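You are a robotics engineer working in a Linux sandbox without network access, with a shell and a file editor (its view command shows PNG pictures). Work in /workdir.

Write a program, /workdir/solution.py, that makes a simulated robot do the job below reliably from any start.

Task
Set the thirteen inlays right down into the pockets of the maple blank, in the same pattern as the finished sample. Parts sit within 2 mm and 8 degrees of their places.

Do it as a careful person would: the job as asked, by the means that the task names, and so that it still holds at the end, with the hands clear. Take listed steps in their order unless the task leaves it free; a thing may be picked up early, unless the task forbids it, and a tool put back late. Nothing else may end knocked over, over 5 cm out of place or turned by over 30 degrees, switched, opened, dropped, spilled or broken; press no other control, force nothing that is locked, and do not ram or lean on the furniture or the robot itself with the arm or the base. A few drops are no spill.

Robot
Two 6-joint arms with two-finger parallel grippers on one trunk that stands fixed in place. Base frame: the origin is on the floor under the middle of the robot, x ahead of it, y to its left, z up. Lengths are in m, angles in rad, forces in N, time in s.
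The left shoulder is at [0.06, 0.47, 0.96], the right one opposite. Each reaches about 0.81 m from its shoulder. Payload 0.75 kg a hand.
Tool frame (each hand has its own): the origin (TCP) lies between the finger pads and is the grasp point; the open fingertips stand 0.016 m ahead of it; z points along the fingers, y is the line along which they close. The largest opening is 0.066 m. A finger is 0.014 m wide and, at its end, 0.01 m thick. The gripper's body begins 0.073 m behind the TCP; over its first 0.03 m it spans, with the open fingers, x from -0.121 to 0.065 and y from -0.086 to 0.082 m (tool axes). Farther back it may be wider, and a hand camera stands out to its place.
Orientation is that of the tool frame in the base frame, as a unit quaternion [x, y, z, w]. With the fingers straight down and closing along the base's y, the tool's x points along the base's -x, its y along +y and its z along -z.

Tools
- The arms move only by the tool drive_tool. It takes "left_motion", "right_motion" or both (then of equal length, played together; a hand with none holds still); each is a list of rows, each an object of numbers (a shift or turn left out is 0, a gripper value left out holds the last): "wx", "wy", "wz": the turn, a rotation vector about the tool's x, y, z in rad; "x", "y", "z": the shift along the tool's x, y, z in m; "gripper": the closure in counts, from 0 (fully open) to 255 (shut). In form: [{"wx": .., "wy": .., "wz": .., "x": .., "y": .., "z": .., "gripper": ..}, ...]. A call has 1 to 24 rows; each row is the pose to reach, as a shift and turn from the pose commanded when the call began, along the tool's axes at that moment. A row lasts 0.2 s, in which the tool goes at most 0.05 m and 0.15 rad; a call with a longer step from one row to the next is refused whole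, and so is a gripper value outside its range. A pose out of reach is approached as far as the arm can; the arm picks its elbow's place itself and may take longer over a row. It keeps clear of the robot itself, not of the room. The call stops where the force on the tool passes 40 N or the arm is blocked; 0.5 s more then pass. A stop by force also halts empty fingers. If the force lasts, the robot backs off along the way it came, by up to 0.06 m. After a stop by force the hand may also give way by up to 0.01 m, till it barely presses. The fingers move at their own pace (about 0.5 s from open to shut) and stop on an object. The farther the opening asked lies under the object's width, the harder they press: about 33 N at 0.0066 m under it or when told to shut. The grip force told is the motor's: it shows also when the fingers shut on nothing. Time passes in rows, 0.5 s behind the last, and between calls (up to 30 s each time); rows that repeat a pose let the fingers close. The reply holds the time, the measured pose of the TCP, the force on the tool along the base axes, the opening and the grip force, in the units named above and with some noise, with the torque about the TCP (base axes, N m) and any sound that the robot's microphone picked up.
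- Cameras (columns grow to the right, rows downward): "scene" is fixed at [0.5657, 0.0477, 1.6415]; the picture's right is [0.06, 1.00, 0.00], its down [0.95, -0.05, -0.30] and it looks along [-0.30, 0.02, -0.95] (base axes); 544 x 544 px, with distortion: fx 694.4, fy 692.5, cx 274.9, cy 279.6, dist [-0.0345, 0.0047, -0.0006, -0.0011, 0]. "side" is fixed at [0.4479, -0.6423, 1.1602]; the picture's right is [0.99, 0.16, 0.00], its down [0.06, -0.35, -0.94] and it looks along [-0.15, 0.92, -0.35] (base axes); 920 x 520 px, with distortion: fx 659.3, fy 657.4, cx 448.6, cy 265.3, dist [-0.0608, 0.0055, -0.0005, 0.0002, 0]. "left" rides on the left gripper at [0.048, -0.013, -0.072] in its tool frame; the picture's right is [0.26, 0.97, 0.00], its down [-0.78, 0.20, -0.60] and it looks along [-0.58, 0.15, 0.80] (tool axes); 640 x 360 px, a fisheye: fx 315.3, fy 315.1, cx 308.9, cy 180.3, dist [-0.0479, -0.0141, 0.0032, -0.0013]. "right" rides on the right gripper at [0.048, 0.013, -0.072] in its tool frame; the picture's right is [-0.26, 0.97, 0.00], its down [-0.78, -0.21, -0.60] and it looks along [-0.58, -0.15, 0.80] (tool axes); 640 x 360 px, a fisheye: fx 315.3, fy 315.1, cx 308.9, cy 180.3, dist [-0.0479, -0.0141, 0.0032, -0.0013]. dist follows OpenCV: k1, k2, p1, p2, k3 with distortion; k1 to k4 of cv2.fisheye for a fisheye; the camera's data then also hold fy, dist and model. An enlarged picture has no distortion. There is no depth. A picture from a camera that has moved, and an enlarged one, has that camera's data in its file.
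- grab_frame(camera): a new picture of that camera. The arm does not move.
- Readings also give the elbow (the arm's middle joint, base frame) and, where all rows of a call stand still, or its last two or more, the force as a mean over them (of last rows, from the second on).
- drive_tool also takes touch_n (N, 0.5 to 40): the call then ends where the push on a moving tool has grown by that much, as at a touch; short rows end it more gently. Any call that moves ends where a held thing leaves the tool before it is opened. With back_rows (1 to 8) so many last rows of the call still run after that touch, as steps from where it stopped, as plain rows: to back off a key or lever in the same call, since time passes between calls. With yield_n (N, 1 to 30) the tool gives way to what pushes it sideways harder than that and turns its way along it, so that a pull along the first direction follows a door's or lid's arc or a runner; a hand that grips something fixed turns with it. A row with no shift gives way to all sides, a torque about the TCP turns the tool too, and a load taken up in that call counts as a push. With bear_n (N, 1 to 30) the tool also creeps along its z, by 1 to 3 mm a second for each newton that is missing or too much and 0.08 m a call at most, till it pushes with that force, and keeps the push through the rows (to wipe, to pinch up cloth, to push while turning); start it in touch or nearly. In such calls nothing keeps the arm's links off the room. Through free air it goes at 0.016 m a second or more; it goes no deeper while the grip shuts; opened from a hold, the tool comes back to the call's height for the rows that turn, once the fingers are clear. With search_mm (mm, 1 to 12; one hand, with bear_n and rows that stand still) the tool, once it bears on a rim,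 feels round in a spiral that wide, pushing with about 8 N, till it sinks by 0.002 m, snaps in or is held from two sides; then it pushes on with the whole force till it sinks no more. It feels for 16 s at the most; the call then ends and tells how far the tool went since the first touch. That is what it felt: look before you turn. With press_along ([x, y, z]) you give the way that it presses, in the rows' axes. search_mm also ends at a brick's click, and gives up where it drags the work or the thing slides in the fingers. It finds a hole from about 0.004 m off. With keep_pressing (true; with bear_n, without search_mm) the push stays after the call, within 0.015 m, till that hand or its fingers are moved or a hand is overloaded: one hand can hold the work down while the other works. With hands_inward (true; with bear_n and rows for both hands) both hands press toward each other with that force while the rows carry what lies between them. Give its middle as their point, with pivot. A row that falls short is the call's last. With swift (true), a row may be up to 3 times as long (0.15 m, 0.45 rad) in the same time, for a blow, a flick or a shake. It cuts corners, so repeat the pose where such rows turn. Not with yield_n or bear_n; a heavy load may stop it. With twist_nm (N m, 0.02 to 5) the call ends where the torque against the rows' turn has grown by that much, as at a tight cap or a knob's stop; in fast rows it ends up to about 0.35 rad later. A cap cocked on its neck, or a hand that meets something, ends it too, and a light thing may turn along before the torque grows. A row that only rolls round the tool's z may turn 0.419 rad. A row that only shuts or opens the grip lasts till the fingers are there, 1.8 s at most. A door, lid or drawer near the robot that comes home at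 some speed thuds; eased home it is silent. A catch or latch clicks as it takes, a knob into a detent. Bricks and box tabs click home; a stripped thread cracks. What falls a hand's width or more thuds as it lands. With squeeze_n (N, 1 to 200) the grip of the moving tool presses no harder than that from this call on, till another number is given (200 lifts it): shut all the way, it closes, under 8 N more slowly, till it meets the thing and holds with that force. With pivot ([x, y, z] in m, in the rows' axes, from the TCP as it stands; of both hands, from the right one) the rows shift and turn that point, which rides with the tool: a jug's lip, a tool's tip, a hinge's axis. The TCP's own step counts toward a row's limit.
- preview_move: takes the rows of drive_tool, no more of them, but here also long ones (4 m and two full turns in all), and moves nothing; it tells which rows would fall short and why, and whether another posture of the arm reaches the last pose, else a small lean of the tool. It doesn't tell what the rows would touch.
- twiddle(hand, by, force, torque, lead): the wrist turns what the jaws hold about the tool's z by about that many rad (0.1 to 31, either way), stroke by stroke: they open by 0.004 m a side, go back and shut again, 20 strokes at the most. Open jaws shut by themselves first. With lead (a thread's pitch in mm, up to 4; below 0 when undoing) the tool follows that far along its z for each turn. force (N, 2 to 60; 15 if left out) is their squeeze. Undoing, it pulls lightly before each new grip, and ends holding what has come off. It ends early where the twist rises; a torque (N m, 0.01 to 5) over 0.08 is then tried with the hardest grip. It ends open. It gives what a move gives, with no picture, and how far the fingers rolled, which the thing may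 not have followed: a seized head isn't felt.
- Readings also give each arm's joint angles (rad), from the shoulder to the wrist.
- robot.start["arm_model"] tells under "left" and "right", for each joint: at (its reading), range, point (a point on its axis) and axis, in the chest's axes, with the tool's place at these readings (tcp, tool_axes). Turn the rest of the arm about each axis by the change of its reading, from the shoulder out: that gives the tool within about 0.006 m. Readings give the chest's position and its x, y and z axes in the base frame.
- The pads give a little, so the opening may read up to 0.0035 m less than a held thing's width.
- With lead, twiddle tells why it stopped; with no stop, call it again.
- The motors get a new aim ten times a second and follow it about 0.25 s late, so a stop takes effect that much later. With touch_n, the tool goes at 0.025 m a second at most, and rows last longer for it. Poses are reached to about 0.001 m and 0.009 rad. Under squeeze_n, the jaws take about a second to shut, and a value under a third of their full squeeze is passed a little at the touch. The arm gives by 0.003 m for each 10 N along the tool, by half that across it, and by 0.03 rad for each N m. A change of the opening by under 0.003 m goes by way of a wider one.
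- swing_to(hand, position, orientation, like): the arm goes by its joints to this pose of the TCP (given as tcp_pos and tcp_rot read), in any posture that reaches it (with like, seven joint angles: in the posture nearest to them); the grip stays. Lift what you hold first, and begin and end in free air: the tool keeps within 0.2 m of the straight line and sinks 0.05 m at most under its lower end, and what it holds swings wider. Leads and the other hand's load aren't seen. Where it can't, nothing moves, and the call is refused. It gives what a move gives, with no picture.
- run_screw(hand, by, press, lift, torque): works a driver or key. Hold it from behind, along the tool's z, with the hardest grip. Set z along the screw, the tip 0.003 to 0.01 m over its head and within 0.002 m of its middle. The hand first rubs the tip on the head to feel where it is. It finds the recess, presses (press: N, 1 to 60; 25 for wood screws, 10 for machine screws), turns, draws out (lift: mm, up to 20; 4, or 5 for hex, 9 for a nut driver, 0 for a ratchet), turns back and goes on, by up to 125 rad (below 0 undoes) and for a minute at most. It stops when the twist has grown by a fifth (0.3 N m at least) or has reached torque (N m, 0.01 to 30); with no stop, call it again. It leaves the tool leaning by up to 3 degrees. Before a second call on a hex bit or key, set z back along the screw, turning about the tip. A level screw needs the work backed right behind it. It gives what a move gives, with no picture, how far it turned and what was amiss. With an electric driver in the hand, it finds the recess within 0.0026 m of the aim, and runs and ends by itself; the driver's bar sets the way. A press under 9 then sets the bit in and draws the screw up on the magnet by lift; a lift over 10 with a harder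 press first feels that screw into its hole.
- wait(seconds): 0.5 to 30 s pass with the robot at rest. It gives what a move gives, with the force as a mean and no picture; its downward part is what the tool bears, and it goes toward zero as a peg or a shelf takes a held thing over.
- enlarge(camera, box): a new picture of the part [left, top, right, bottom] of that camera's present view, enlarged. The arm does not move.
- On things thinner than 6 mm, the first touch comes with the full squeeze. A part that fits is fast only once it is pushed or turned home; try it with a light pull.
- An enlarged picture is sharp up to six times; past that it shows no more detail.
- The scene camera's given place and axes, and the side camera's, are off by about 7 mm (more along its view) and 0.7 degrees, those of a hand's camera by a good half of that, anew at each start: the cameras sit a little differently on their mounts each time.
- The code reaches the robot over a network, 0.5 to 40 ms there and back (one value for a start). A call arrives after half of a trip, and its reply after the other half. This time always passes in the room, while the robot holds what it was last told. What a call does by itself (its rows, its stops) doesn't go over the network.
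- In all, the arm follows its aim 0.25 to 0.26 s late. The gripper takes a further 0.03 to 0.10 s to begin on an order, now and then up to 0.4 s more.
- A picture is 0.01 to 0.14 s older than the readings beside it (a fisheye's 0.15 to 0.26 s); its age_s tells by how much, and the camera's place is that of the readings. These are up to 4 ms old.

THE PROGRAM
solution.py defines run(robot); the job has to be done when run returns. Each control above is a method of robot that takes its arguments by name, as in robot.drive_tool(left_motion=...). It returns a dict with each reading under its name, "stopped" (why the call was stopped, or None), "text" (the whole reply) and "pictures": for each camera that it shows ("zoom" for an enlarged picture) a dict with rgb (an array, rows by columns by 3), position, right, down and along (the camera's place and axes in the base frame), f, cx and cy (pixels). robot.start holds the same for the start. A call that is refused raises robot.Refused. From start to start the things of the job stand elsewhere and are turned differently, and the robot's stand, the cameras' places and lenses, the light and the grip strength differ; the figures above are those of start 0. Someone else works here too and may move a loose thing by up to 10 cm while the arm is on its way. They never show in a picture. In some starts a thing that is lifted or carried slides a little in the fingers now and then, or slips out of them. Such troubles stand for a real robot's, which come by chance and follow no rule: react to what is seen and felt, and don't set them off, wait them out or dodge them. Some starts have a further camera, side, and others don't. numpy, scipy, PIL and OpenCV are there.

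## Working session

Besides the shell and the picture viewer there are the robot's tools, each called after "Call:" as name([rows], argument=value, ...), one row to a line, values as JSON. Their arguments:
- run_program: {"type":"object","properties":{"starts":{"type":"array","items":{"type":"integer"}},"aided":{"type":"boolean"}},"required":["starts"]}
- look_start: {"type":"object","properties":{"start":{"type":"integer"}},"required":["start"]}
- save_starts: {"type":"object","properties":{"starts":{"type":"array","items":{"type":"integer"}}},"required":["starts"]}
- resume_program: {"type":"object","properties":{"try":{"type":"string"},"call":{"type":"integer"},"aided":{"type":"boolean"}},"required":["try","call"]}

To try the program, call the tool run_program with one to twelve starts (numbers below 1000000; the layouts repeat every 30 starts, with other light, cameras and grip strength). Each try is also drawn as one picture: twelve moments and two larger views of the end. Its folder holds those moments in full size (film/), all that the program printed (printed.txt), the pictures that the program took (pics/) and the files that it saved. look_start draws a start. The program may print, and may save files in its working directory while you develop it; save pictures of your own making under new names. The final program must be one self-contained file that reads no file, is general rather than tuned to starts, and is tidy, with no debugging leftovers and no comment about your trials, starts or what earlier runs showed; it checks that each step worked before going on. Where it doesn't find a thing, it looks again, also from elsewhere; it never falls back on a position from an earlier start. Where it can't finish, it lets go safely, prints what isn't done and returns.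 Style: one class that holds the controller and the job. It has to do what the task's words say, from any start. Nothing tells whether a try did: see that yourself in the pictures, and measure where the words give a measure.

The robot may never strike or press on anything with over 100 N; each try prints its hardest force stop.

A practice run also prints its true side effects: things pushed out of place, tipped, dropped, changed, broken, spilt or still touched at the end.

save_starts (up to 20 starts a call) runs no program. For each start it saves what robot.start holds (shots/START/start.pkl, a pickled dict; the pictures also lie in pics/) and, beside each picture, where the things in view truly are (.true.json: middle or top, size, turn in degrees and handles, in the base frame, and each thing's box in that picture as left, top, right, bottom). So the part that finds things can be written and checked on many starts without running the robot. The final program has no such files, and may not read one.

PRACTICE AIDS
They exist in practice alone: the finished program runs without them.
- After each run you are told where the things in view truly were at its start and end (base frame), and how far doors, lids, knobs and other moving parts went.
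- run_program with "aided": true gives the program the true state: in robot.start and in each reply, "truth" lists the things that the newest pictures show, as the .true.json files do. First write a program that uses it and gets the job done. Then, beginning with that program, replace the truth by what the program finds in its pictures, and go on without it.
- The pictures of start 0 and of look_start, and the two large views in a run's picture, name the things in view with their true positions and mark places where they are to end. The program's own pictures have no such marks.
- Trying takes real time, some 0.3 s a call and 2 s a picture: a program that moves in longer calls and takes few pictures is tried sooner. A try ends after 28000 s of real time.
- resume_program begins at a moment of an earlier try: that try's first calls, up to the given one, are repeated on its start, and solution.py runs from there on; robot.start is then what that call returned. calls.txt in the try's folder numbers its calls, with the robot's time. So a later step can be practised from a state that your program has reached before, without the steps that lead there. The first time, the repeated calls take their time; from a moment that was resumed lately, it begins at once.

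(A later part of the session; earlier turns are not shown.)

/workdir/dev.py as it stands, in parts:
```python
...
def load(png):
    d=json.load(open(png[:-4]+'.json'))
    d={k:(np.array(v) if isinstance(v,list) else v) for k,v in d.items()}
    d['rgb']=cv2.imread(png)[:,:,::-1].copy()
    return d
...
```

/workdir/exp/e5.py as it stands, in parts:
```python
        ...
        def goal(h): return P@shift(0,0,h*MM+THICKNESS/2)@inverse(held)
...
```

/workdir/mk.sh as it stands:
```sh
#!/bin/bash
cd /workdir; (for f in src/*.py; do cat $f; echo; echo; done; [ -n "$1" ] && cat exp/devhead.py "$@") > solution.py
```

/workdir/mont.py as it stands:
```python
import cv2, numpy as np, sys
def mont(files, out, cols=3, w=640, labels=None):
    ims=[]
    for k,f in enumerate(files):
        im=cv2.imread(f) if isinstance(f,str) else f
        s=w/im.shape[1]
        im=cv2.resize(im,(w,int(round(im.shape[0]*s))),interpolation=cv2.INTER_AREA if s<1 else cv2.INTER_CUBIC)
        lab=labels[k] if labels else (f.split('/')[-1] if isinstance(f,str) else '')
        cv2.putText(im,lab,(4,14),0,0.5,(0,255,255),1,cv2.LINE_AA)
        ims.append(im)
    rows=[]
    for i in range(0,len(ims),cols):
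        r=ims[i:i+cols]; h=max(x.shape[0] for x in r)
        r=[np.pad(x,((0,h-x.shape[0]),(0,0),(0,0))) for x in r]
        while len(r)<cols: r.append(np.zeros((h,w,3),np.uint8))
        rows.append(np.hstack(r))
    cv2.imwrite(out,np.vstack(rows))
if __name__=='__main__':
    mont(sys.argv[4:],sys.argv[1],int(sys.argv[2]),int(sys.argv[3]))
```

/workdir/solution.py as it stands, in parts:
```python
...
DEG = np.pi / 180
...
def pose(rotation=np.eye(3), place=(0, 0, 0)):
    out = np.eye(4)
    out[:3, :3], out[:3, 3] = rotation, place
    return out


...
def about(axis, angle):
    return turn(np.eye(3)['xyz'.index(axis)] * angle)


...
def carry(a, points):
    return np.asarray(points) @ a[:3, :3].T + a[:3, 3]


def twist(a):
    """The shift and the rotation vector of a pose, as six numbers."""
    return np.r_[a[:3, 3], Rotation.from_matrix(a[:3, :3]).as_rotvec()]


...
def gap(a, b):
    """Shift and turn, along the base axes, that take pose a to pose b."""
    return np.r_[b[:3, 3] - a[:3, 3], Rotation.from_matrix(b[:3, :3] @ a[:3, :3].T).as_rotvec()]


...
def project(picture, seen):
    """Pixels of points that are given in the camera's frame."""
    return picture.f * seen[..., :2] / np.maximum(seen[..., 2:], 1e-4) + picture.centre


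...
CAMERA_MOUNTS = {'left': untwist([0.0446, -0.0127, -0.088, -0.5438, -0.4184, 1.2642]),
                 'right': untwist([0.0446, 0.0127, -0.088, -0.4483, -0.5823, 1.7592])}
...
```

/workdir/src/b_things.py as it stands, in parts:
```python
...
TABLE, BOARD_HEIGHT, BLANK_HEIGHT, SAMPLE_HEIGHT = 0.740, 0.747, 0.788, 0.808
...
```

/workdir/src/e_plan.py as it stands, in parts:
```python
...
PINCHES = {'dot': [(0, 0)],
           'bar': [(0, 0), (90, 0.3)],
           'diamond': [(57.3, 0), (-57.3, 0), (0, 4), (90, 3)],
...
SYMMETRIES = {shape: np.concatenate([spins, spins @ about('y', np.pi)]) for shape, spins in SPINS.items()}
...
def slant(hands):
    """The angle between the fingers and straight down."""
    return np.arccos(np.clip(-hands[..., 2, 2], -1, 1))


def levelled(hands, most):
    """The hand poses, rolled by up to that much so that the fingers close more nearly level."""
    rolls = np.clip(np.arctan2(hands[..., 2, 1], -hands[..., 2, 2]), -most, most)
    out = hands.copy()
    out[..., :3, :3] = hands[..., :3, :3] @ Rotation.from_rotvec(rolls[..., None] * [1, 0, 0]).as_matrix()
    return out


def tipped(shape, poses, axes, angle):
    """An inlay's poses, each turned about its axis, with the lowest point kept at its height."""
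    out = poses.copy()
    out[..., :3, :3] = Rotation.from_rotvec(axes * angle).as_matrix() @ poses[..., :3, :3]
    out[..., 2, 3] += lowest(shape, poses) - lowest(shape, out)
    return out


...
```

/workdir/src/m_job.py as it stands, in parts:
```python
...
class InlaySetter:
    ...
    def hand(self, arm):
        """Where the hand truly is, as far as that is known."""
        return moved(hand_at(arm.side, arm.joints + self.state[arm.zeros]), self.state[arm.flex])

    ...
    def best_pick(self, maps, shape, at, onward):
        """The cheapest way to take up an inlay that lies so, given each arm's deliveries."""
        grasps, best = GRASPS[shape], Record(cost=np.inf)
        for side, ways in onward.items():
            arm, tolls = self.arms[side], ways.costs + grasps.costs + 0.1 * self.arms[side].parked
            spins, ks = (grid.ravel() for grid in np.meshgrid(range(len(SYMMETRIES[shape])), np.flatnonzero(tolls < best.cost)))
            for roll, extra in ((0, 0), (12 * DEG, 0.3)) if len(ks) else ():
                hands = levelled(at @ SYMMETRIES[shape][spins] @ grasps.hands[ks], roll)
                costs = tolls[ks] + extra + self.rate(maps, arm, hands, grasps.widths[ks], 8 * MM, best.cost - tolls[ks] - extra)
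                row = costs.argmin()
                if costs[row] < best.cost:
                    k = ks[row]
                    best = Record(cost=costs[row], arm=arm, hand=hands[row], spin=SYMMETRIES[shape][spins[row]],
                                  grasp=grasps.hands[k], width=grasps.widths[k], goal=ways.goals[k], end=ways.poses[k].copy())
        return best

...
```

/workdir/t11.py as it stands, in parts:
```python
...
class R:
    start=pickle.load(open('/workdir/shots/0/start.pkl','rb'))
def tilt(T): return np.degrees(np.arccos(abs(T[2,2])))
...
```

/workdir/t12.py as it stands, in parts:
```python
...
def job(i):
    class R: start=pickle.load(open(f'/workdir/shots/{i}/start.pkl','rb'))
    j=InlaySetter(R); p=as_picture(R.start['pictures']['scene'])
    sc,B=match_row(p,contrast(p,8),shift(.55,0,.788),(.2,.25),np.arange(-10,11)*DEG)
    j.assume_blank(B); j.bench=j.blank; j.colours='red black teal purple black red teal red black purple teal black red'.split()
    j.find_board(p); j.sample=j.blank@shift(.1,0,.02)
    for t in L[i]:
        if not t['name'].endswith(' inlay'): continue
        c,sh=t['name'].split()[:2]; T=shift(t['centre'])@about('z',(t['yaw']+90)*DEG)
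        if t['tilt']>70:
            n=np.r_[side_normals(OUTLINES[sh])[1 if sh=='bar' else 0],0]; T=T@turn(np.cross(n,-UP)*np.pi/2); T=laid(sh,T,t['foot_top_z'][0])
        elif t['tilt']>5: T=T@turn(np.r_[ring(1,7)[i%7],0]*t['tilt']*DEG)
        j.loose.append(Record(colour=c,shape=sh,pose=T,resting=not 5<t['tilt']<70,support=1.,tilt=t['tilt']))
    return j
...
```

```bash
cd /workdir && python3 - <<'EOF'
import pickle
st=pickle.load(open('shots/0/start.pkl','rb'))
print([ (j['range']) for j in st['arm_model']['right']['joints']] if 'joints' in st['arm_model']['right'] else st['arm_model']['right'])
s=open('src/e_plan.py').read()
old=s[s.index('def levelled('):s.index('def tipped(')]
s=s.replace(old,'')
s=s.replace("'bar': [(0, 0), (90, 0.3)],","'bar': [(0, 0), (90, 0.3), (66, 3), (-66, 3)],")
open('src/e_plan.py','w').write(s)
s=open('src/m_job.py').read()
s=s.replace("""            for roll, extra in ((0, 0), (12 * DEG, 0.3)) if len(ks) else ():
                hands = levelled(at @ SYMMETRIES[shape][spins] @ grasps.hands[ks], roll)
""","""            for roll in np.array([0, 12, -12, 22, -22]) * DEG if len(ks) else ():
                hands, extra = at @ SYMMETRIES[shape][spins] @ grasps.hands[ks] @ about('x', roll), 18 * roll ** 2
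""")
open('src/m_job.py','w').write(s)
s=open('t12.py').read()
s=s.replace("t['foot_top_z'][0])","TABLE if t['centre'][2]<.7505 else BOARD_HEIGHT)")
open('t12.py','w').write(s)
EOF
cat > exp/devhead.py <<'EOF'
# ======================================================================= development hooks
import pickle, time, functools, traceback, os
np.set_printoptions(precision=4,suppress=True,linewidth=200)
def show(six): return '[%s |%s]'%(' '.join('%.1f'%x for x in six[:3]*1000),' '.join('%.1f'%x for x in six[3:]/DEG))
def mm(v): return '(%s)'%' '.join('%.1f'%x for x in np.asarray(v)*1000)
LOG=open('log.txt','w'); G=Record(n=0,clock=0,calls=0,job=None,pic=None,reply=None)
def say(*a): print('%4d %5.0f'%(G.calls,G.clock),*a,file=LOG,flush=True)
def overlay(p,f,good=(0,255,0)):
    if not hasattr(p,'im') or not hasattr(f,'edges'): return
    for q,h in zip(project(p,carry(f.at,f.edges.points)),f.hits):
        if np.abs(q).max()<5000: cv2.circle(p.im,tuple(np.round(q*16).astype(int)),12,good if h>0.4 else (255,0,255),-1,cv2.LINE_AA,4)
    cv2.imwrite('v%03d.jpg'%p.n,p.im)
def keep(p,**more):
    G.n+=1; p.n=G.n; G.pic=p; j=G.job
    pickle.dump(dict(rgb=cv2.imencode('.png',p.rgb)[1],f=p.f,centre=p.centre,at=p.at,blank=j.blank,board=j.board,bench=j.bench,sample=j.sample,done=set(j.done),call=G.calls,**more),open('k%03d.pkl'%p.n,'wb'))
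    p.im=np.clip(255*(p.rgb[:,:,::-1]/255.)**0.7,0,255).astype(np.uint8); cv2.imwrite('v%03d.jpg'%p.n,p.im)
def tilt_of(T): return np.degrees(np.arccos(min(1,abs(T[2,2]))))
def told(x): return '%s %s %s t%.0f y%.0f s%.2f'%(x.colour,x.shape,mm(x.pose[:3,3]),tilt_of(x.pose),np.degrees(np.arctan2(x.pose[1,0],x.pose[0,0])),x.support)
class Spy:
    def __init__(s,robot): s.r=robot; s.start=robot.start; s.Refused=robot.Refused
    def __getattr__(s,name):
        def call(**k):
            r=getattr(s.r,name)(**k); G.calls+=1; G.clock=r.get('clock',G.clock); G.reply=r
            if r.get('stopped') or 'search_mm' in k:
                say('  !',name,r.get('stopped'),[l for l in r['text'].split('\n') if not l.startswith(('left','right','chest','clock','stopped'))])
            elif name=='drive_tool':
                x=[l for l in r['text'].split('\n') if l.strip() and not l.startswith(('left','right','chest','clock','stopped'))]
                if x: say('  ~',x)
            return r
        return call
def after(owner,name):
    def deco(hook):
        old=owner[name] if isinstance(owner,dict) else getattr(owner,name)
        def new(*a,**k):
            out=old(*a,**k); hook(out,*a,**k); return out
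        owner.__setitem__(name,new) if isinstance(owner,dict) else setattr(owner,name,new)
    return deco
J=InlaySetter
@after(J,'look')
def _(p,s,arm,target,width): keep(p,arm={k:v for k,v in vars(arm).items() if k!='lens'})
@after(J,'overview')
def _(p,s): keep(p,arm={}); say('overview pic',p.n)
@after(globals(),'fit_pose')
def _(f,p,*a,**k): G.fit=f
@after(globals(),'refit_inlay')
def _(f,p,inlay,guess,*a,**k): f.guess=guess; G.refits=getattr(G,'refits',[])[-20:]+[f]
@after(J,'find_own_fingertips')
def _(ok,s,arm): overlay(G.pic,G.fit); say('fingertips',arm.side,ok,'%.2f'%G.fit.support,show(gap(CAMERA_MOUNTS[arm.side],arm.mount)))
@after(J,'learn')
def _(o,s,arm,spot,surprise,information): G.surprise=surprise
@after(J,'fit_blank')
def _(ok,s,arm,p,pocket,*a,**k): overlay(p,G.fit,(255,255,0)); say('   blank pic',p.n,pocket,ok,'s%.2f n%d'%(G.fit.support,G.fit.count),show(G.surprise) if ok else '')
@after(J,'calibrate')
def _(o,s,arm): say('calibrated',arm.side,s.state[arm.zeros]/DEG,'blank',s.state[24:])
@after(J,'read_sample')
def _(o,s,p): say('sample',p.n,''.join((c or '?')[0] for c in s.colours),None if s.sample is None else twist(s.sample)[[0,1,5]])
@after(J,'note_inlays')
def _(found,s,p,*a):
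    for f in found: overlay(p,f); say('   found pic',p.n,told(f))
@after(J,'plan')
def _(p,s,inlay,pocket):
    say('plan',pocket,told(inlay),'cost %.1f'%p.cost,*((p.arm.side,'w%.0f'%(p.width*1e3),'slant %.0f>%.0f'%(slant(p.hand)/DEG,slant(p.end@p.grasp)/DEG),'roll %.0f'%np.degrees(np.arcsin(p.hand[2,1])),'seat' if p.goal.pocket is not None else 'rest %s t%.0f'%(mm(p.end[:3,3]),tilt_of(p.end))) if np.isfinite(p.cost) else ()))
_track=J.track
def track(s,arm,inlay,reach):
    try: _track(s,arm,inlay,reach)
    finally: f=G.refits[-1]; overlay(G.pic,f); say('   track pic',G.pic.n,'s%.2f c%.2f n%d'%(f.support,f.coloured,f.count),show(gap(f.guess,f.pose)),'z %.1f'%(f.pose[2,3]*1e3))
J.track=track
@after(J,'set_fingers')
def _(o,s,arm,opening,**k): say('   fingers %.1f -> %.1f'%(opening*1e3,arm.opening*1e3),'hand',mm(s.hand(arm)[:3,3]))
_held=J.refit_held
def refit_held(s,arm,p):
    before=arm.held.at; G.refits=[]; ok=_held(s,arm,p); H=s.hand(arm)@arm.held.at
    f=min(G.refits,key=lambda f:np.abs(f.pose-H).max()); overlay(p,f)
    say('   held pic',p.n,ok,'s%.2f c%.2f n%d'%(f.support,f.coloured,f.count),'first' if f is G.refits[0] else 'SLID(%.2f)'%G.refits[0].support,show(gap(before,arm.held.at)),'o%.1f'%(arm.opening*1e3)); return ok
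J.refit_held=refit_held
@after(J,'sight_pocket')
def _(off,s,arm,pocket,reach): say('  off',mm(off),'tilt %.1f'%tilt_of(s.hand(arm)@arm.held.at),'q',arm.joints.round(2))
@after(J,'sits')
def _(ok,s,p,pocket): f=G.refits[-1]; overlay(p,f); say('  SITS' if ok else '  NOT SITTING',pocket,'pic',p.n,'s%.2f c%.2f n%d'%(f.support,f.coloured,f.count),show(gap(f.guess,f.pose)))
def note(s,trouble): say('MISHAP',trouble); print('M%d'%G.calls,trouble)
J.note=note
def run(robot):
    G.job=J(Spy(robot)); t0=time.process_time()
    try: G.job.run()
    except Exception: say(traceback.format_exc()); raise
    say('END cpu %.0f'%(time.process_time()-t0))
EOF
echo > exp/none.py; ./mk.sh exp/none.py; python3 -c "import ast;ast.parse(open('/workdir/solution.py').read())"; python3 -m pyflakes solution.py 2>&1 | head
```

```text
python3.13: No module named pyflakesTraceback (most recent call last):
  File "<stdin>", line 3, in <module>
KeyError: 'arm_model'
```

Call:
run_program(starts=[1,17])

```text
start 1: the program ran to its end; ended at 1781 s after 893 calls; force stops 0; side effects: none; picture: runs/014_start1/film.png
truly, at the start (base frame, m): red arrow inlay middle [0.473, 0.113, 0.753], turned -101.0 degrees; black dot inlay middle [0.428, 0.087, 0.753], turned 86.0 degrees; teal bar inlay middle [0.477, -0.066, 0.753], turned -95.0 degrees; purple diamond inlay middle [0.428, -0.069, 0.753], turned 100.0 degrees; black bar inlay middle [0.381, 0.236, 0.746], turned 95.0 degrees; red dot inlay middle [0.473, 0.061, 0.753], turned 91.0 degrees; teal lozenge inlay middle [0.381, 0.008, 0.746], turned 118.0 degrees; red dot inlay middle [0.49, -0.14, 0.753], turned -156.0 degrees; black bar inlay middle [0.392, -0.106, 0.746], turned 171.0 degrees; purple diamond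 inlay middle [0.428, 0.139, 0.753], turned 96.0 degrees; teal bar inlay middle [0.473, 0.009, 0.753], turned -10.0 degrees; black dot inlay middle [0.428, -0.017, 0.753], turned 87.0 degrees; red arrow inlay middle [0.467, 0.206, 0.753], turned -162.0 degrees; green cue tip middle [0.412, 0.319, 0.761], turned -90.0 degrees; orange tip clamp middle [0.51, 0.319, 0.773], turned -90.0 degrees; white ferrule middle [0.46, 0.319, 0.759], turned -90.0 degrees
truly, at the end (base frame, m): red arrow inlay middle [0.529, -0.112, 0.789], turned -91.0 degrees; black dot inlay middle [0.534, 0.142, 0.789], turned -20.0 degrees; teal bar inlay middle [0.53, -0.068, 0.789], turned -91.0 degrees; purple diamond inlay middle [0.531, -0.043, 0.789], turned 89.0 degrees; black bar inlay middle [0.533, 0.074, 0.789], turned -91.0 degrees; red dot inlay middle [0.532, 0.057, 0.789], turned 89.0 degrees; teal lozenge inlay middle [0.532, 0.028, 0.789], turned 89.0 degrees; red dot inlay middle [0.531, -0.001, 0.789], turned -48.0 degrees; black bar inlay middle [0.531, -0.018, 0.789], turned 89.0 degrees; purple diamond inlay middle [0.533, 0.099, 0.789], turned 89.0 degrees; teal bar inlay middle [0.534, 0.123, 0.791], turned 89.0 degrees; black dot inlay middle [0.53, -0.085, 0.791], turned 73.0 degrees; red arrow inlay middle [0.534, 0.168, 0.789], turned 89.0 degrees; blue cue tip middle [0.412, 0.373, 0.761], turned -90.0 degrees; black cue tip middle [0.412, 0.427, 0.761], turned -90.0 degrees; green cue tip middle [0.412, 0.319, 0.761], turned -90.0 degrees
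M121 the black bar does not go into its pocket
M234 the purple diamond does not sit in its pocket
M348 the red dot is not under the hand
M412 the black dot does not go into its pocket
M488 the red arrow sits badly in the fingers
M533 the red arrow does not sit in its pocket
M565 the black bar is not seen in the fingers
M621 the red dot is not under the hand
M719 the red arrow does not sit in its pocket
13 inlays are set.

start 17: the program ran to its end; ended at 1133 s after 573 calls; force stops 0; side effects: none; picture: runs/014_start17/film.png
truly, at the start (base frame, m): red arrow inlay middle [0.423, 0.013, 0.753], turned -101.0 degrees; black dot inlay middle [0.378, -0.013, 0.753], turned 86.0 degrees; teal bar inlay middle [0.424, -0.163, 0.753], turned -120.0 degrees; purple diamond inlay middle [0.319, -0.08, 0.746], turned -4.0 degrees; black bar inlay middle [0.316, 0.091, 0.746], turned 133.0 degrees; red dot inlay middle [0.423, -0.039, 0.753], turned 91.0 degrees; teal lozenge inlay middle [0.333, -0.034, 0.746], turned 126.0 degrees; red dot inlay middle [0.456, -0.226, 0.746], turned 92.0 degrees; black bar inlay middle [0.33, -0.221, 0.746], turned 122.0 degrees; purple diamond inlay middle [0.326, 0.016, 0.746], turned 82.0 degrees; teal bar inlay middle [0.423, -0.091, 0.753], turned -10.0 degrees; black dot inlay middle [0.378, -0.117, 0.753], turned 87.0 degrees; red arrow inlay middle [0.404, 0.097, 0.753], turned -89.0 degrees; felt-topped inlay board middle [0.401, -0.065, 0.743], turned -90.0 degrees; pocketed maple blank middle [0.503, -0.065, 0.764], turned -90.0 degrees; green cue tip middle [0.362, 0.219, 0.761], turned -90.0 degrees
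truly, at the end (base frame, m): red arrow inlay middle [0.493, -0.208, 0.789], turned -90.0 degrees; black dot inlay middle [0.492, 0.045, 0.789], turned 102.0 degrees; teal bar inlay middle [0.493, -0.163, 0.791], turned -90.0 degrees; purple diamond inlay middle [0.493, -0.14, 0.789], turned 90.0 degrees; black bar inlay middle [0.492, -0.022, 0.789], turned 90.0 degrees; red dot inlay middle [0.493, -0.098, 0.789], turned 150.0 degrees; teal lozenge inlay middle [0.492, -0.068, 0.789], turned -90.0 degrees; red dot inlay middle [0.492, -0.039, 0.789], turned -167.0 degrees; black bar inlay middle [0.493, -0.115, 0.789], turned 90.0 degrees; purple diamond inlay middle [0.492, 0.003, 0.789], turned 90.0 degrees; teal bar inlay middle [0.492, 0.028, 0.789], turned 90.0 degrees; black dot inlay middle [0.711, -0.151, 0.746], turned -166.0 degrees; red arrow inlay middle [0.492, 0.071, 0.789], turned 90.0 degrees; brown cue tip middle [0.362, 0.381, 0.761], turned -90.0 degrees; black cue tip middle [0.362, 0.327, 0.761], turned -90.0 degrees; white ferrule middle [0.41, 0.381, 0.759], turned -90.0 degrees
M228 the black dot does not sit in its pocket
M358 the blank is not where it was
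M473 the blank is not where it was
M503 the fingers did not close on the black dot as they should
12 inlays are set.
```

```bash
cd /workdir && cut -c1-230 runs/014_start1/log.txt | head -170
```

```text
   5     9 fingertips left True 0.93 [0.7 -0.3 -2.7 |0.1 0.1 -0.1]
   7    13    blank pic 2 8 True s0.91 n773 [3.1 -2.0 1.6 |1.1 -1.1 -1.7]
   9    17    blank pic 3 8 True s0.91 n345 [-0.2 0.6 -1.0 |-0.2 -0.3 -0.4]
  11    21    blank pic 4 11 True s0.90 n629 [0.1 1.1 0.3 |0.4 0.1 0.2]
  13    27    blank pic 5 11 True s0.89 n333 [-0.9 -1.5 0.7 |-0.1 0.0 0.0]
  15    30    blank pic 6 8 True s0.91 n379 [-0.3 -0.7 0.1 |-0.1 -0.0 -0.2]
  15    30 calibrated left [ 0.3999 -0.0135 -0.0466 -1.6809  0.4824 -0.6804] blank [ 0.5498  0.033  -0.0084]
  19    39 fingertips right True 0.95 [-1.1 -0.4 1.8 |0.1 0.1 -0.1]
  21    43    blank pic 8 3 True s0.92 n689 [7.0 1.5 1.0 |-1.4 -1.7 -0.0]
  23    47    blank pic 9 3 True s0.89 n349 [-0.4 1.5 -0.2 |-0.7 0.3 -0.6]
  25    51    blank pic 10 1 True s0.90 n557 [1.1 -1.1 -0.8 |-0.1 -0.5 -0.1]
  27    56    blank pic 11 1 True s0.88 n319 [0.4 1.1 -0.0 |0.3 -0.5 0.1]
  29    60    blank pic 12 3 True s0.90 n367 [-0.1 0.9 0.7 |0.0 -0.1 0.0]
  29    60 calibrated right [-1.0284 -0.1165 -0.1767  3.1268  0.1006 -2.4233] blank [0.5538 0.0374 0.0028]
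  40    64 overview pic 13
  40    64 sample 13 rbtpbrtrbptbr [0.6452 0.002  0.1599]
  40    64    found pic 13 teal lozenge (382.4 10.0 746.5) t0 y28 s0.71
  40    64    found pic 13 purple diamond (429.2 140.4 753.5) t0 y-174 s0.98
  40    64    found pic 13 purple diamond (429.3 -66.4 753.5) t0 y-170 s0.97
  40    64    found pic 13 red arrow (473.8 114.6 753.5) t0 y169 s0.97
  40    64    found pic 13 teal bar (478.0 -63.4 753.5) t0 y175 s0.95
  40    64    found pic 13 red arrow (467.8 206.9 753.5) t0 y108 s0.90
  40    64    found pic 13 teal bar (473.9 11.1 753.5) t0 y-100 s0.96
  40    64    found pic 13 black bar (382.0 236.6 746.5) t0 y-174 s0.79
  40    64    found pic 13 black bar (393.4 -103.2 746.5) t0 y-98 s0.83
  40    64    found pic 13 red dot (473.8 62.9 753.5) t0 y150 s0.98
  40    64    found pic 13 black dot (429.2 -14.8 753.5) t0 y150 s0.98
  40    64    found pic 13 red dot (490.7 -137.3 753.5) t0 y161 s0.92
  40    64    found pic 13 black dot (429.2 88.6 753.5) t0 y170 s0.97
  40    64 plan 2 teal bar (478.0 -63.4 753.5) t0 y175 s0.95 cost 0.5 right w8 slant 24>24 roll 0 seat
  43    80    found pic 14 teal bar (477.9 -64.0 753.5) t0 y175 s0.92
  43    80 plan 2 teal bar (477.9 -64.0 753.5) t0 y175 s0.92 cost 0.4 right w8 slant 24>24 roll 0 seat
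  45    85    track pic 15 s0.92 c1.00 n82 [1.0 1.5 -0.3 |-0.0 0.0 0.3] z 753.3
  50    92    track pic 16 s0.92 c0.93 n82 [0.0 -0.4 -0.3 |-0.1 0.0 -0.1] z 753.0
  51    94    fingers 0.0 -> 7.0 hand (482.4 -61.6 754.6)
  54    98    held pic 17 True s0.85 c0.69 n54 first [0.4 0.0 0.4 |0.2 -0.3 0.2] o7.0
  54    98    blank pic 17 2 True s0.91 n123 [0.7 0.3 0.3 |-0.5 -1.0 -0.1]
  54    98   off (-0.2 -0.2 18.4) tilt 0.3 q [ 0.81  1.01  0.79 -0.4   1.08 -2.18]
  58   103    held pic 18 True s0.84 c0.22 n54 first [0.1 0.0 0.2 |0.2 -0.1 -0.2] o7.0
  58   103    blank pic 18 2 True s0.90 n136 [0.5 0.0 0.2 |-0.4 -0.7 0.1]
  58   103   off (-0.6 0.6 7.6) tilt 0.4 q [ 0.82  1.02  0.8  -0.41  1.05 -2.17]
  59   121   ! drive_tool stopped in row 4 (right hand): it sank and bears again, or is held from two sides; the commanded pose is now the measured one ['the right tool went since the first touch: [0.0003, -0.0011, -0.003]']
  61   122    held pic 19 True s0.91 c0.24 n54 first [-0.2 0.1 0.1 |0.0 0.1 -0.0] o7.0
  61   122    blank pic 19 2 True s0.93 n112 [-0.2 0.3 -0.3 |0.1 -0.9 -0.2]
  61   122   off (0.1 0.2 0.7) tilt 1.2 q [ 0.82  1.01  0.85 -0.42  0.99 -2.15]
  62   123    fingers 16.0 -> 16.0 hand (558.9 -56.4 793.6)
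  65   125    blank pic 20 2 True s0.92 n110 [0.4 0.1 1.6 |-0.6 -0.2 -0.2]
  65   125   SITS 2 pic 20 s0.74 c0.95 n50 [0.0 0.0 -0.4 |-0.3 0.2 -0.4]
  65   125 plan 4 black bar (393.4 -103.2 746.5) t0 y-98 s0.83 cost 2.1 right w8 slant 48>48 roll -0 seat
  68   135    found pic 21 black bar (392.8 -103.3 746.5) t0 y-99 s0.71
  68   135 plan 4 black bar (392.8 -103.3 746.5) t0 y-99 s0.71 cost 2.1 right w8 slant 48>48 roll 0 seat
  71   144    track pic 22 s0.70 c1.00 n76 [1.3 -0.1 -0.1 |0.0 -0.1 -0.3] z 746.4
  75   148    track pic 23 s0.73 c1.00 n71 [0.2 -0.5 -0.2 |-0.0 -0.0 -0.4] z 746.3
  76   150    fingers 0.0 -> 6.9 hand (395.2 -99.6 750.1)
  81   163    held pic 24 True s0.78 c0.94 n57 first [-0.6 0.0 0.3 |0.1 0.1 -0.1] o6.9
  81   163    blank pic 24 4 True s0.91 n293 [0.4 0.6 -0.3 |0.2 -0.1 0.4]
  81   163   off (0.2 2.9 17.5) tilt 1.2 q [ 0.95  1.05  0.87 -0.92  0.85  1.43]
  83   165    held pic 25 True s0.75 c0.94 n57 first [-0.2 0.0 0.3 |0.0 0.2 -0.0] o6.9
  83   165    blank pic 25 4 True s0.91 n254 [0.2 0.3 0.8 |0.2 -0.0 0.0]
  83   165   off (0.5 -1.0 8.0) tilt 0.5 q [ 0.95  1.06  0.87 -0.95  0.86  1.46]
  84   175   ! drive_tool stopped in row 4 (right hand): it sank and bears again, or is held from two sides; the commanded pose is now the measured one ['the right tool went since the first touch: [-0.001, -0.0004, -0.0049]']
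  86   176    held pic 26 True s0.78 c0.91 n37 SLID(0.41) [-3.4 -0.6 1.7 |1.2 13.6 0.1] o6.9
  86   176    blank pic 26 4 True s0.91 n211 [0.3 0.1 -0.2 |0.0 -0.1 -0.1]
  86   176   off (3.7 -0.5 1.5) tilt 11.5 q [ 0.96  1.06  0.94 -1.06  0.79  1.59]
  88   179    held pic 27 True s0.76 c0.97 n58 SLID(0.47) [1.1 -0.1 2.5 |-0.5 -13.5 -1.1] o6.9
  88   179    blank pic 27 4 True s0.91 n282 [-0.3 0.0 0.9 |0.1 0.0 0.0]
  88   179   off (5.1 2.0 19.6) tilt 2.5 q [ 0.96  1.01  0.96 -1.04  0.79  1.56]
  94   188    held pic 28 True s0.78 c0.97 n56 first [0.3 0.0 -0.2 |-0.1 0.7 0.1] o6.9
  94   188    blank pic 28 4 True s0.91 n259 [-0.2 0.4 -0.8 |-0.0 -0.0 0.2]
  94   188   off (-0.1 -1.5 8.7) tilt 0.9 q [ 0.96  1.03  0.92 -0.98  0.83  1.52]
  98   193    held pic 29 True s0.77 c0.94 n56 first [0.1 0.0 -0.2 |-0.1 0.4 0.2] o6.9
  98   193    blank pic 29 4 True s0.91 n251 [-0.4 0.8 0.3 |0.1 -0.1 0.2]
  98   193   off (-0.3 -0.4 7.8) tilt 0.2 q [ 0.96  1.04  0.93 -1.01  0.83  1.54]
  99   209   ! drive_tool stopped in row 4 (right hand): it sank and bears again, or is held from two sides; the commanded pose is now the measured one ['the right tool went since the first touch: [0.0035, -0.0009, -0.0054]']
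 101   210    held pic 30 True s0.85 c0.89 n47 SLID(0.55) [-2.3 -0.7 -1.2 |1.8 12.1 1.4] o6.9
 101   210    blank pic 30 4 True s0.91 n197 [0.7 -0.6 -0.5 |-0.0 -0.0 -0.0]
 101   210   off (5.1 -1.3 1.0) tilt 11.3 q [ 0.96  1.06  0.92 -1.05  0.81  1.58]
 103   213    held pic 31 True s0.90 c0.99 n59 SLID(0.55) [2.9 0.4 -0.9 |0.2 -11.4 -0.3] o6.9
 103   213    blank pic 31 4 True s0.91 n280 [0.5 0.0 2.2 |0.2 -0.1 -0.0]
 103   213   off (3.7 1.9 19.2) tilt 1.1 q [ 0.96  1.03  0.93 -1.03  0.81  1.55]
 107   218    held pic 32 True s0.73 c1.00 n63 first [-0.0 -0.1 -0.1 |0.2 -0.3 0.1] o6.9
 107   218    blank pic 32 4 True s0.91 n256 [-0.3 1.2 -0.6 |0.1 -0.1 0.2]
 107   218   off (0.4 -1.8 9.7) tilt 0.4 q [ 0.96  1.02  0.98 -1.05  0.78  1.56]
 109   221    held pic 33 True s0.71 c0.99 n64 first [0.1 -0.0 0.1 |0.2 -0.3 0.0] o6.9
 109   221    blank pic 33 4 True s0.91 n254 [-0.3 0.2 -0.1 |-0.1 0.0 0.1]
 109   221   off (-0.1 0.1 9.1) tilt 0.4 q [ 0.96  1.02  0.97 -1.04  0.77  1.54]
 110   234   ! drive_tool stopped in row 4 (right hand): it sank and bears again, or is held from two sides; the commanded pose is now the measured one ['the right tool went since the first touch: [0.0011, -0.0023, -0.0052]']
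 112   234    held pic 34 True s0.64 c0.98 n57 first [-1.0 -0.0 0.4 |-0.0 1.0 -0.4] o6.9
 112   234    blank pic 34 4 True s0.91 n201 [0.4 -0.4 -1.0 |-0.1 0.0 -0.2]
 112   234   off (3.5 -1.0 -0.4) tilt 0.3 q [ 0.96  1.06  0.94 -1.07  0.79  1.59]
 114   237    held pic 35 True s0.79 c0.99 n64 first [0.4 -0.0 0.1 |0.2 -0.1 0.2] o6.9
 114   237    blank pic 35 4 True s0.91 n282 [-0.3 0.2 2.1 |0.1 0.0 0.1]
 114   237   off (3.5 1.3 19.0) tilt 0.8 q [ 0.96  1.01  0.96 -1.04  0.79  1.56]
 117   240    held pic 36 True s0.78 c1.00 n63 first [-0.0 -0.0 -0.0 |0.1 0.1 0.1] o6.9
 117   240    blank pic 36 4 True s0.93 n252 [0.1 -0.2 -1.7 |-0.1 -0.0 0.1]
 117   240   off (-0.3 0.3 10.1) tilt 0.1 q [ 0.96  1.01  1.   -1.07  0.75  1.58]
 118   255   ! drive_tool stopped in row 4 (right hand): it sank and bears again, or is held from two sides; the commanded pose is now the measured one ['the right tool went since the first touch: [0.0019, -0.0019, -0.0051]']
 120   256    held pic 37 True s0.63 c0.99 n56 first [-1.3 0.0 0.4 |-0.1 0.5 -0.5] o6.9
 120   256    blank pic 37 4 True s0.91 n184 [1.0 0.7 0.2 |-0.1 -0.1 -0.5]
 120   256   off (4.5 -1.1 0.0) tilt 0.9 q [ 0.95  1.04  0.99 -1.12  0.74  1.65]
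 121   258 MISHAP the black bar does not go into its pocket
 124   263    held pic 38 True s0.87 c0.69 n52 SLID(0.72) [3.8 -0.5 2.5 |0.7 19.6 4.1] o6.9
 127   269    fingers 16.0 -> 15.8 hand (467.1 -36.6 763.9)
 139   274 overview pic 39
 139   274    found pic 39 teal lozenge (382.4 10.1 746.5) t0 y28 s0.71
 139   274    found pic 39 purple diamond (429.2 140.4 753.5) t0 y-174 s0.98
 139   274    found pic 39 purple diamond (429.3 -66.3 753.5) t0 y10 s0.97
 139   274    found pic 39 black bar (460.1 -36.2 753.5) t0 y6 s0.96
 139   274    found pic 39 red arrow (473.8 114.6 753.5) t0 y169 s0.97
 139   274    found pic 39 red arrow (467.8 206.8 753.5) t0 y107 s0.90
 139   274    found pic 39 teal bar (473.9 11.1 753.5) t0 y-100 s0.96
 139   274    found pic 39 black bar (382.0 236.6 746.5) t0 y6 s0.78
 139   274    found pic 39 red dot (473.8 62.9 753.5) t0 y150 s0.98
 139   274    found pic 39 red dot (490.7 -137.3 753.5) t0 y152 s0.91
 139   274    found pic 39 black dot (429.2 -14.8 753.5) t0 y170 s0.98
 139   274    found pic 39 black dot (429.2 88.6 753.5) t0 y170 s0.97
 139   274 plan 8 black bar (382.0 236.6 746.5) t0 y6 s0.78 cost 0.3 left w8 slant 18>18 roll 0 seat
 141   285    found pic 40 black bar (381.1 235.9 746.5) t0 y-174 s0.84
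 141   285 plan 8 black bar (381.1 235.9 746.5) t0 y-174 s0.84 cost 0.2 left w8 slant 18>18 roll 0 seat
 143   291    track pic 41 s0.62 c1.00 n84 [-0.5 1.0 -0.5 |0.1 -0.1 0.4] z 746.0
 148   300    track pic 42 s0.81 c1.00 n84 [0.6 -0.1 -0.3 |-0.1 -0.1 -1.2] z 745.8
 149   301    fingers 0.0 -> 6.9 hand (378.9 236.5 746.4)
 154   314    held pic 43 True s0.90 c1.00 n57 first [0.0 -0.0 0.5 |-0.1 -0.1 -0.1] o6.8
 154   314    blank pic 43 8 True s0.93 n194 [0.8 -0.2 0.5 |0.1 -1.1 -0.1]
 154   314   off (-0.5 -0.5 15.9) tilt 0.8 q [-0.75  0.98  0.82  0.26  1.11  2.35]
 160   321    held pic 44 True s0.87 c1.00 n57 first [-0.0 -0.1 0.3 |-0.0 0.1 -0.1] o6.8
 160   321    blank pic 44 8 True s0.93 n174 [-0.6 -0.3 -1.0 |0.1 -0.7 -0.1]
 160   321   off (-0.7 0.6 8.5) tilt 0.4 q [-0.76  0.98  0.84  0.27  1.08  2.33]
 161   340   ! drive_tool None ['the left tool went since the first touch: [0.0, -0.0012, 0.0]']
 163   340    held pic 45 True s0.94 c1.00 n57 first [-0.2 -0.0 0.1 |0.0 -0.2 -0.0] o6.8
 163   340    blank pic 45 8 True s0.94 n137 [0.2 -0.9 0.8 |0.0 -0.8 0.1]
 163   340   off (0.0 -0.3 -0.5) tilt 0.4 q [-0.76  1.    0.84  0.29  1.07  2.31]
 164   342    fingers 16.0 -> 15.8 hand (555.9 82.3 790.6)
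 167   344    blank pic 46 8 True s0.89 n236 [0.5 -0.1 1.8 |0.0 -0.9 0.1]
 167   344   SITS 8 pic 46 s0.82 c1.00 n40 [0.0 0.0 -1.3 |-0.3 0.1 0.4]
 167   344 plan 10 teal bar (473.9 11.1 753.5) t0 y-100 s0.96 cost 0.3 left w8 slant 24>24 roll -0 seat
 171   360    found pic 47 teal bar (474.5 9.4 753.5) t0 y80 s0.90
 171   360 plan 10 teal bar (474.5 9.4 753.5) t0 y80 s0.90 cost 0.4 left w8 slant 24>24 roll 0 seat
 173   364    track pic 48 s0.94 c1.00 n82 [-1.0 0.3 -0.1 |0.0 0.0 0.0] z 753.4
 177   369    track pic 49 s0.95 c1.00 n82 [0.8 -0.3 -0.1 |-0.0 -0.0 -0.0] z 753.2
 178   370    fingers 0.0 -> 6.9 hand (474.8 6.7 755.5)
 184   389    held pic 50 True s0.88 c1.00 n53 first [-0.4 -0.2 0.2 |-0.2 -0.2 -0.1] o6.9
 184   389    blank pic 50 10 True s0.91 n156 [0.0 0.4 0.4 |0.1 -1.3 0.1]
 184   389   off (-2.8 1.0 20.6) tilt 0.7 q [-0.71  0.76  1.24  0.39  0.83  2.26]
 190   398    held pic 51 True s0.90 c1.00 n53 first [-0.0 -0.0 0.1 |-0.2 -0.1 -0.0] o6.9
 190   398    blank pic 51 10 True s0.91 n109 [0.2 -0.7 -0.8 |0.1 -0.7 -0.0]
 190   398   off (-0.0 -0.4 8.9) tilt 0.2 q [-0.72  0.8   1.23  0.42  0.81  2.22]
 191   409   ! drive_tool stopped in row 4 (left hand): it sank and bears again, or is held from two sides; the commanded pose is now the measured one ['the left tool went since the first touch: [-0.0014, 0.0005, -0.0036]']
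 193   410    held pic 52 True s0.93 c1.00 n53 first [-0.0 -0.0 0.0 |-0.0 0.0 -0.1] o6.9
 193   410    blank pic 52 10 True s0.94 n101 [-0.5 -0.1 0.5 |-0.2 -0.9 0.1]
 193   410   off (0.0 -0.4 -0.4) tilt 1.2 q [-0.72  0.8   1.26  0.45  0.76  2.19]
 194   412    fingers 16.0 -> 16.0 hand (557.4 132.1 793.0)
 197   414    blank pic 53 10 True s0.92 n115 [-0.4 -0.1 0.1 |0.8 -0.3 0.1]
 197   414   SITS 10 pic 53 s0.89 c1.00 n50 [-0.0 -0.0 -0.1 |0.3 -0.3 0.8]
 197   414 plan 3 purple diamond (429.3 -66.3 753.5) t0 y10 s0.97 cost 0.7 right w15 slant 24>24 roll -0 seat
 202   425    found pic 54 purple diamond (429.3 -64.9 753.5) t0 y11 s0.89
 202   425 plan 3 purple diamond (429.3 -64.9 753.5) t0 y11 s0.89 cost 0.6 right w15 slant 24>24 roll 0 seat
 204   430    track pic 55 s0.86 c1.00 n99 [-1.1 0.6 -0.3 |0.0 -0.0 0.2] z 753.2
 209   437    track pic 56 s0.85 c1.00 n98 [1.6 -1.6 -0.4 |0.0 -0.0 -0.0] z 752.8
 215   446    track pic 57 s0.85 c1.00 n97 [-0.2 -0.6 -0.4 |0.0 -0.0 -0.1] z 752.4
 217   448    track pic 58 s0.86 c1.00 n98 [0.4 0.5 -0.2 |0.0 -0.0 0.1] z 752.2
 218   449    fingers 0.0 -> 14.0 hand (430.0 -64.5 753.4)
 221   454    held pic 59 True s0.84 c0.98 n92 first [-0.8 -0.2 -0.7 |0.3 -0.5 0.2] o14.0
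 221   454    blank pic 59 3 True s0.87 n144 [-1.4 -0.0 0.0 |-0.4 0.6 -0.1]
 221   454   off (1.5 -0.1 12.9) tilt 0.4 q [ 0.7   1.03  0.75  0.1   0.98 -0.34]
 225   460    held pic 60 True s0.80 c0.97 n95 first [0.1 -0.1 0.1 |0.3 0.2 0.2] o14.0
 225   460    blank pic 60 3 True s0.89 n107 [0.6 -0.9 0.9 |0.3 -0.0 0.1]
 225   460   off (-0.7 0.8 7.0) tilt 0.4 q [ 0.7   1.04  0.75  0.1   0.98 -0.33]
 226   477   ! drive_tool None ['the right tool went since the first touch: [0.0006, -0.0019, -0.0049]']
 228   478    held pic 61 True s0.56 c0.98 n83 first [-0.7 -0.1 0.2 |-0.0 -0.3 -0.6] o14.0
```

```bash
cd /workdir && cat > v.py <<'EOF'
# v.py RUN START pics...  -> /tmp/m.png
import sys,cv2,numpy as np
from mont import mont
run,st=sys.argv[1:3]; a=sys.argv[3:]; crop=1.0; raw=False
if a[0].startswith('c'): crop=float(a[0][1:]); a=a[1:]
if a[0]=='raw': raw=True; a=a[1:]
ims=[]
for n in a:
    d=f'/workdir/runs/{int(run):03d}_start{st}'
    if raw:
        import pickle; im=cv2.imdecode(pickle.load(open(f'{d}/k{int(n):03d}.pkl','rb'))['rgb'],1)[:,:,::-1]; im=(255*(im/255.)**.7).astype(np.uint8)
    else: im=cv2.imread(f'{d}/v{int(n):03d}.jpg')
    h,w=im.shape[:2]; m=int((1-crop)/2*h); k=int((1-crop)/2*w); ims.append(im[m:h-m,k:w-k].copy())
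n=len(ims); cols=min(n,4) if n!=6 else 3
mont(ims,'/tmp/m.png',cols,{1:900,2:600,3:480}.get(cols,380),a)
EOF
python3 v.py 14 1 c0.7 25 26 27 30 33 34 37 38
```

```text
(no output)
```

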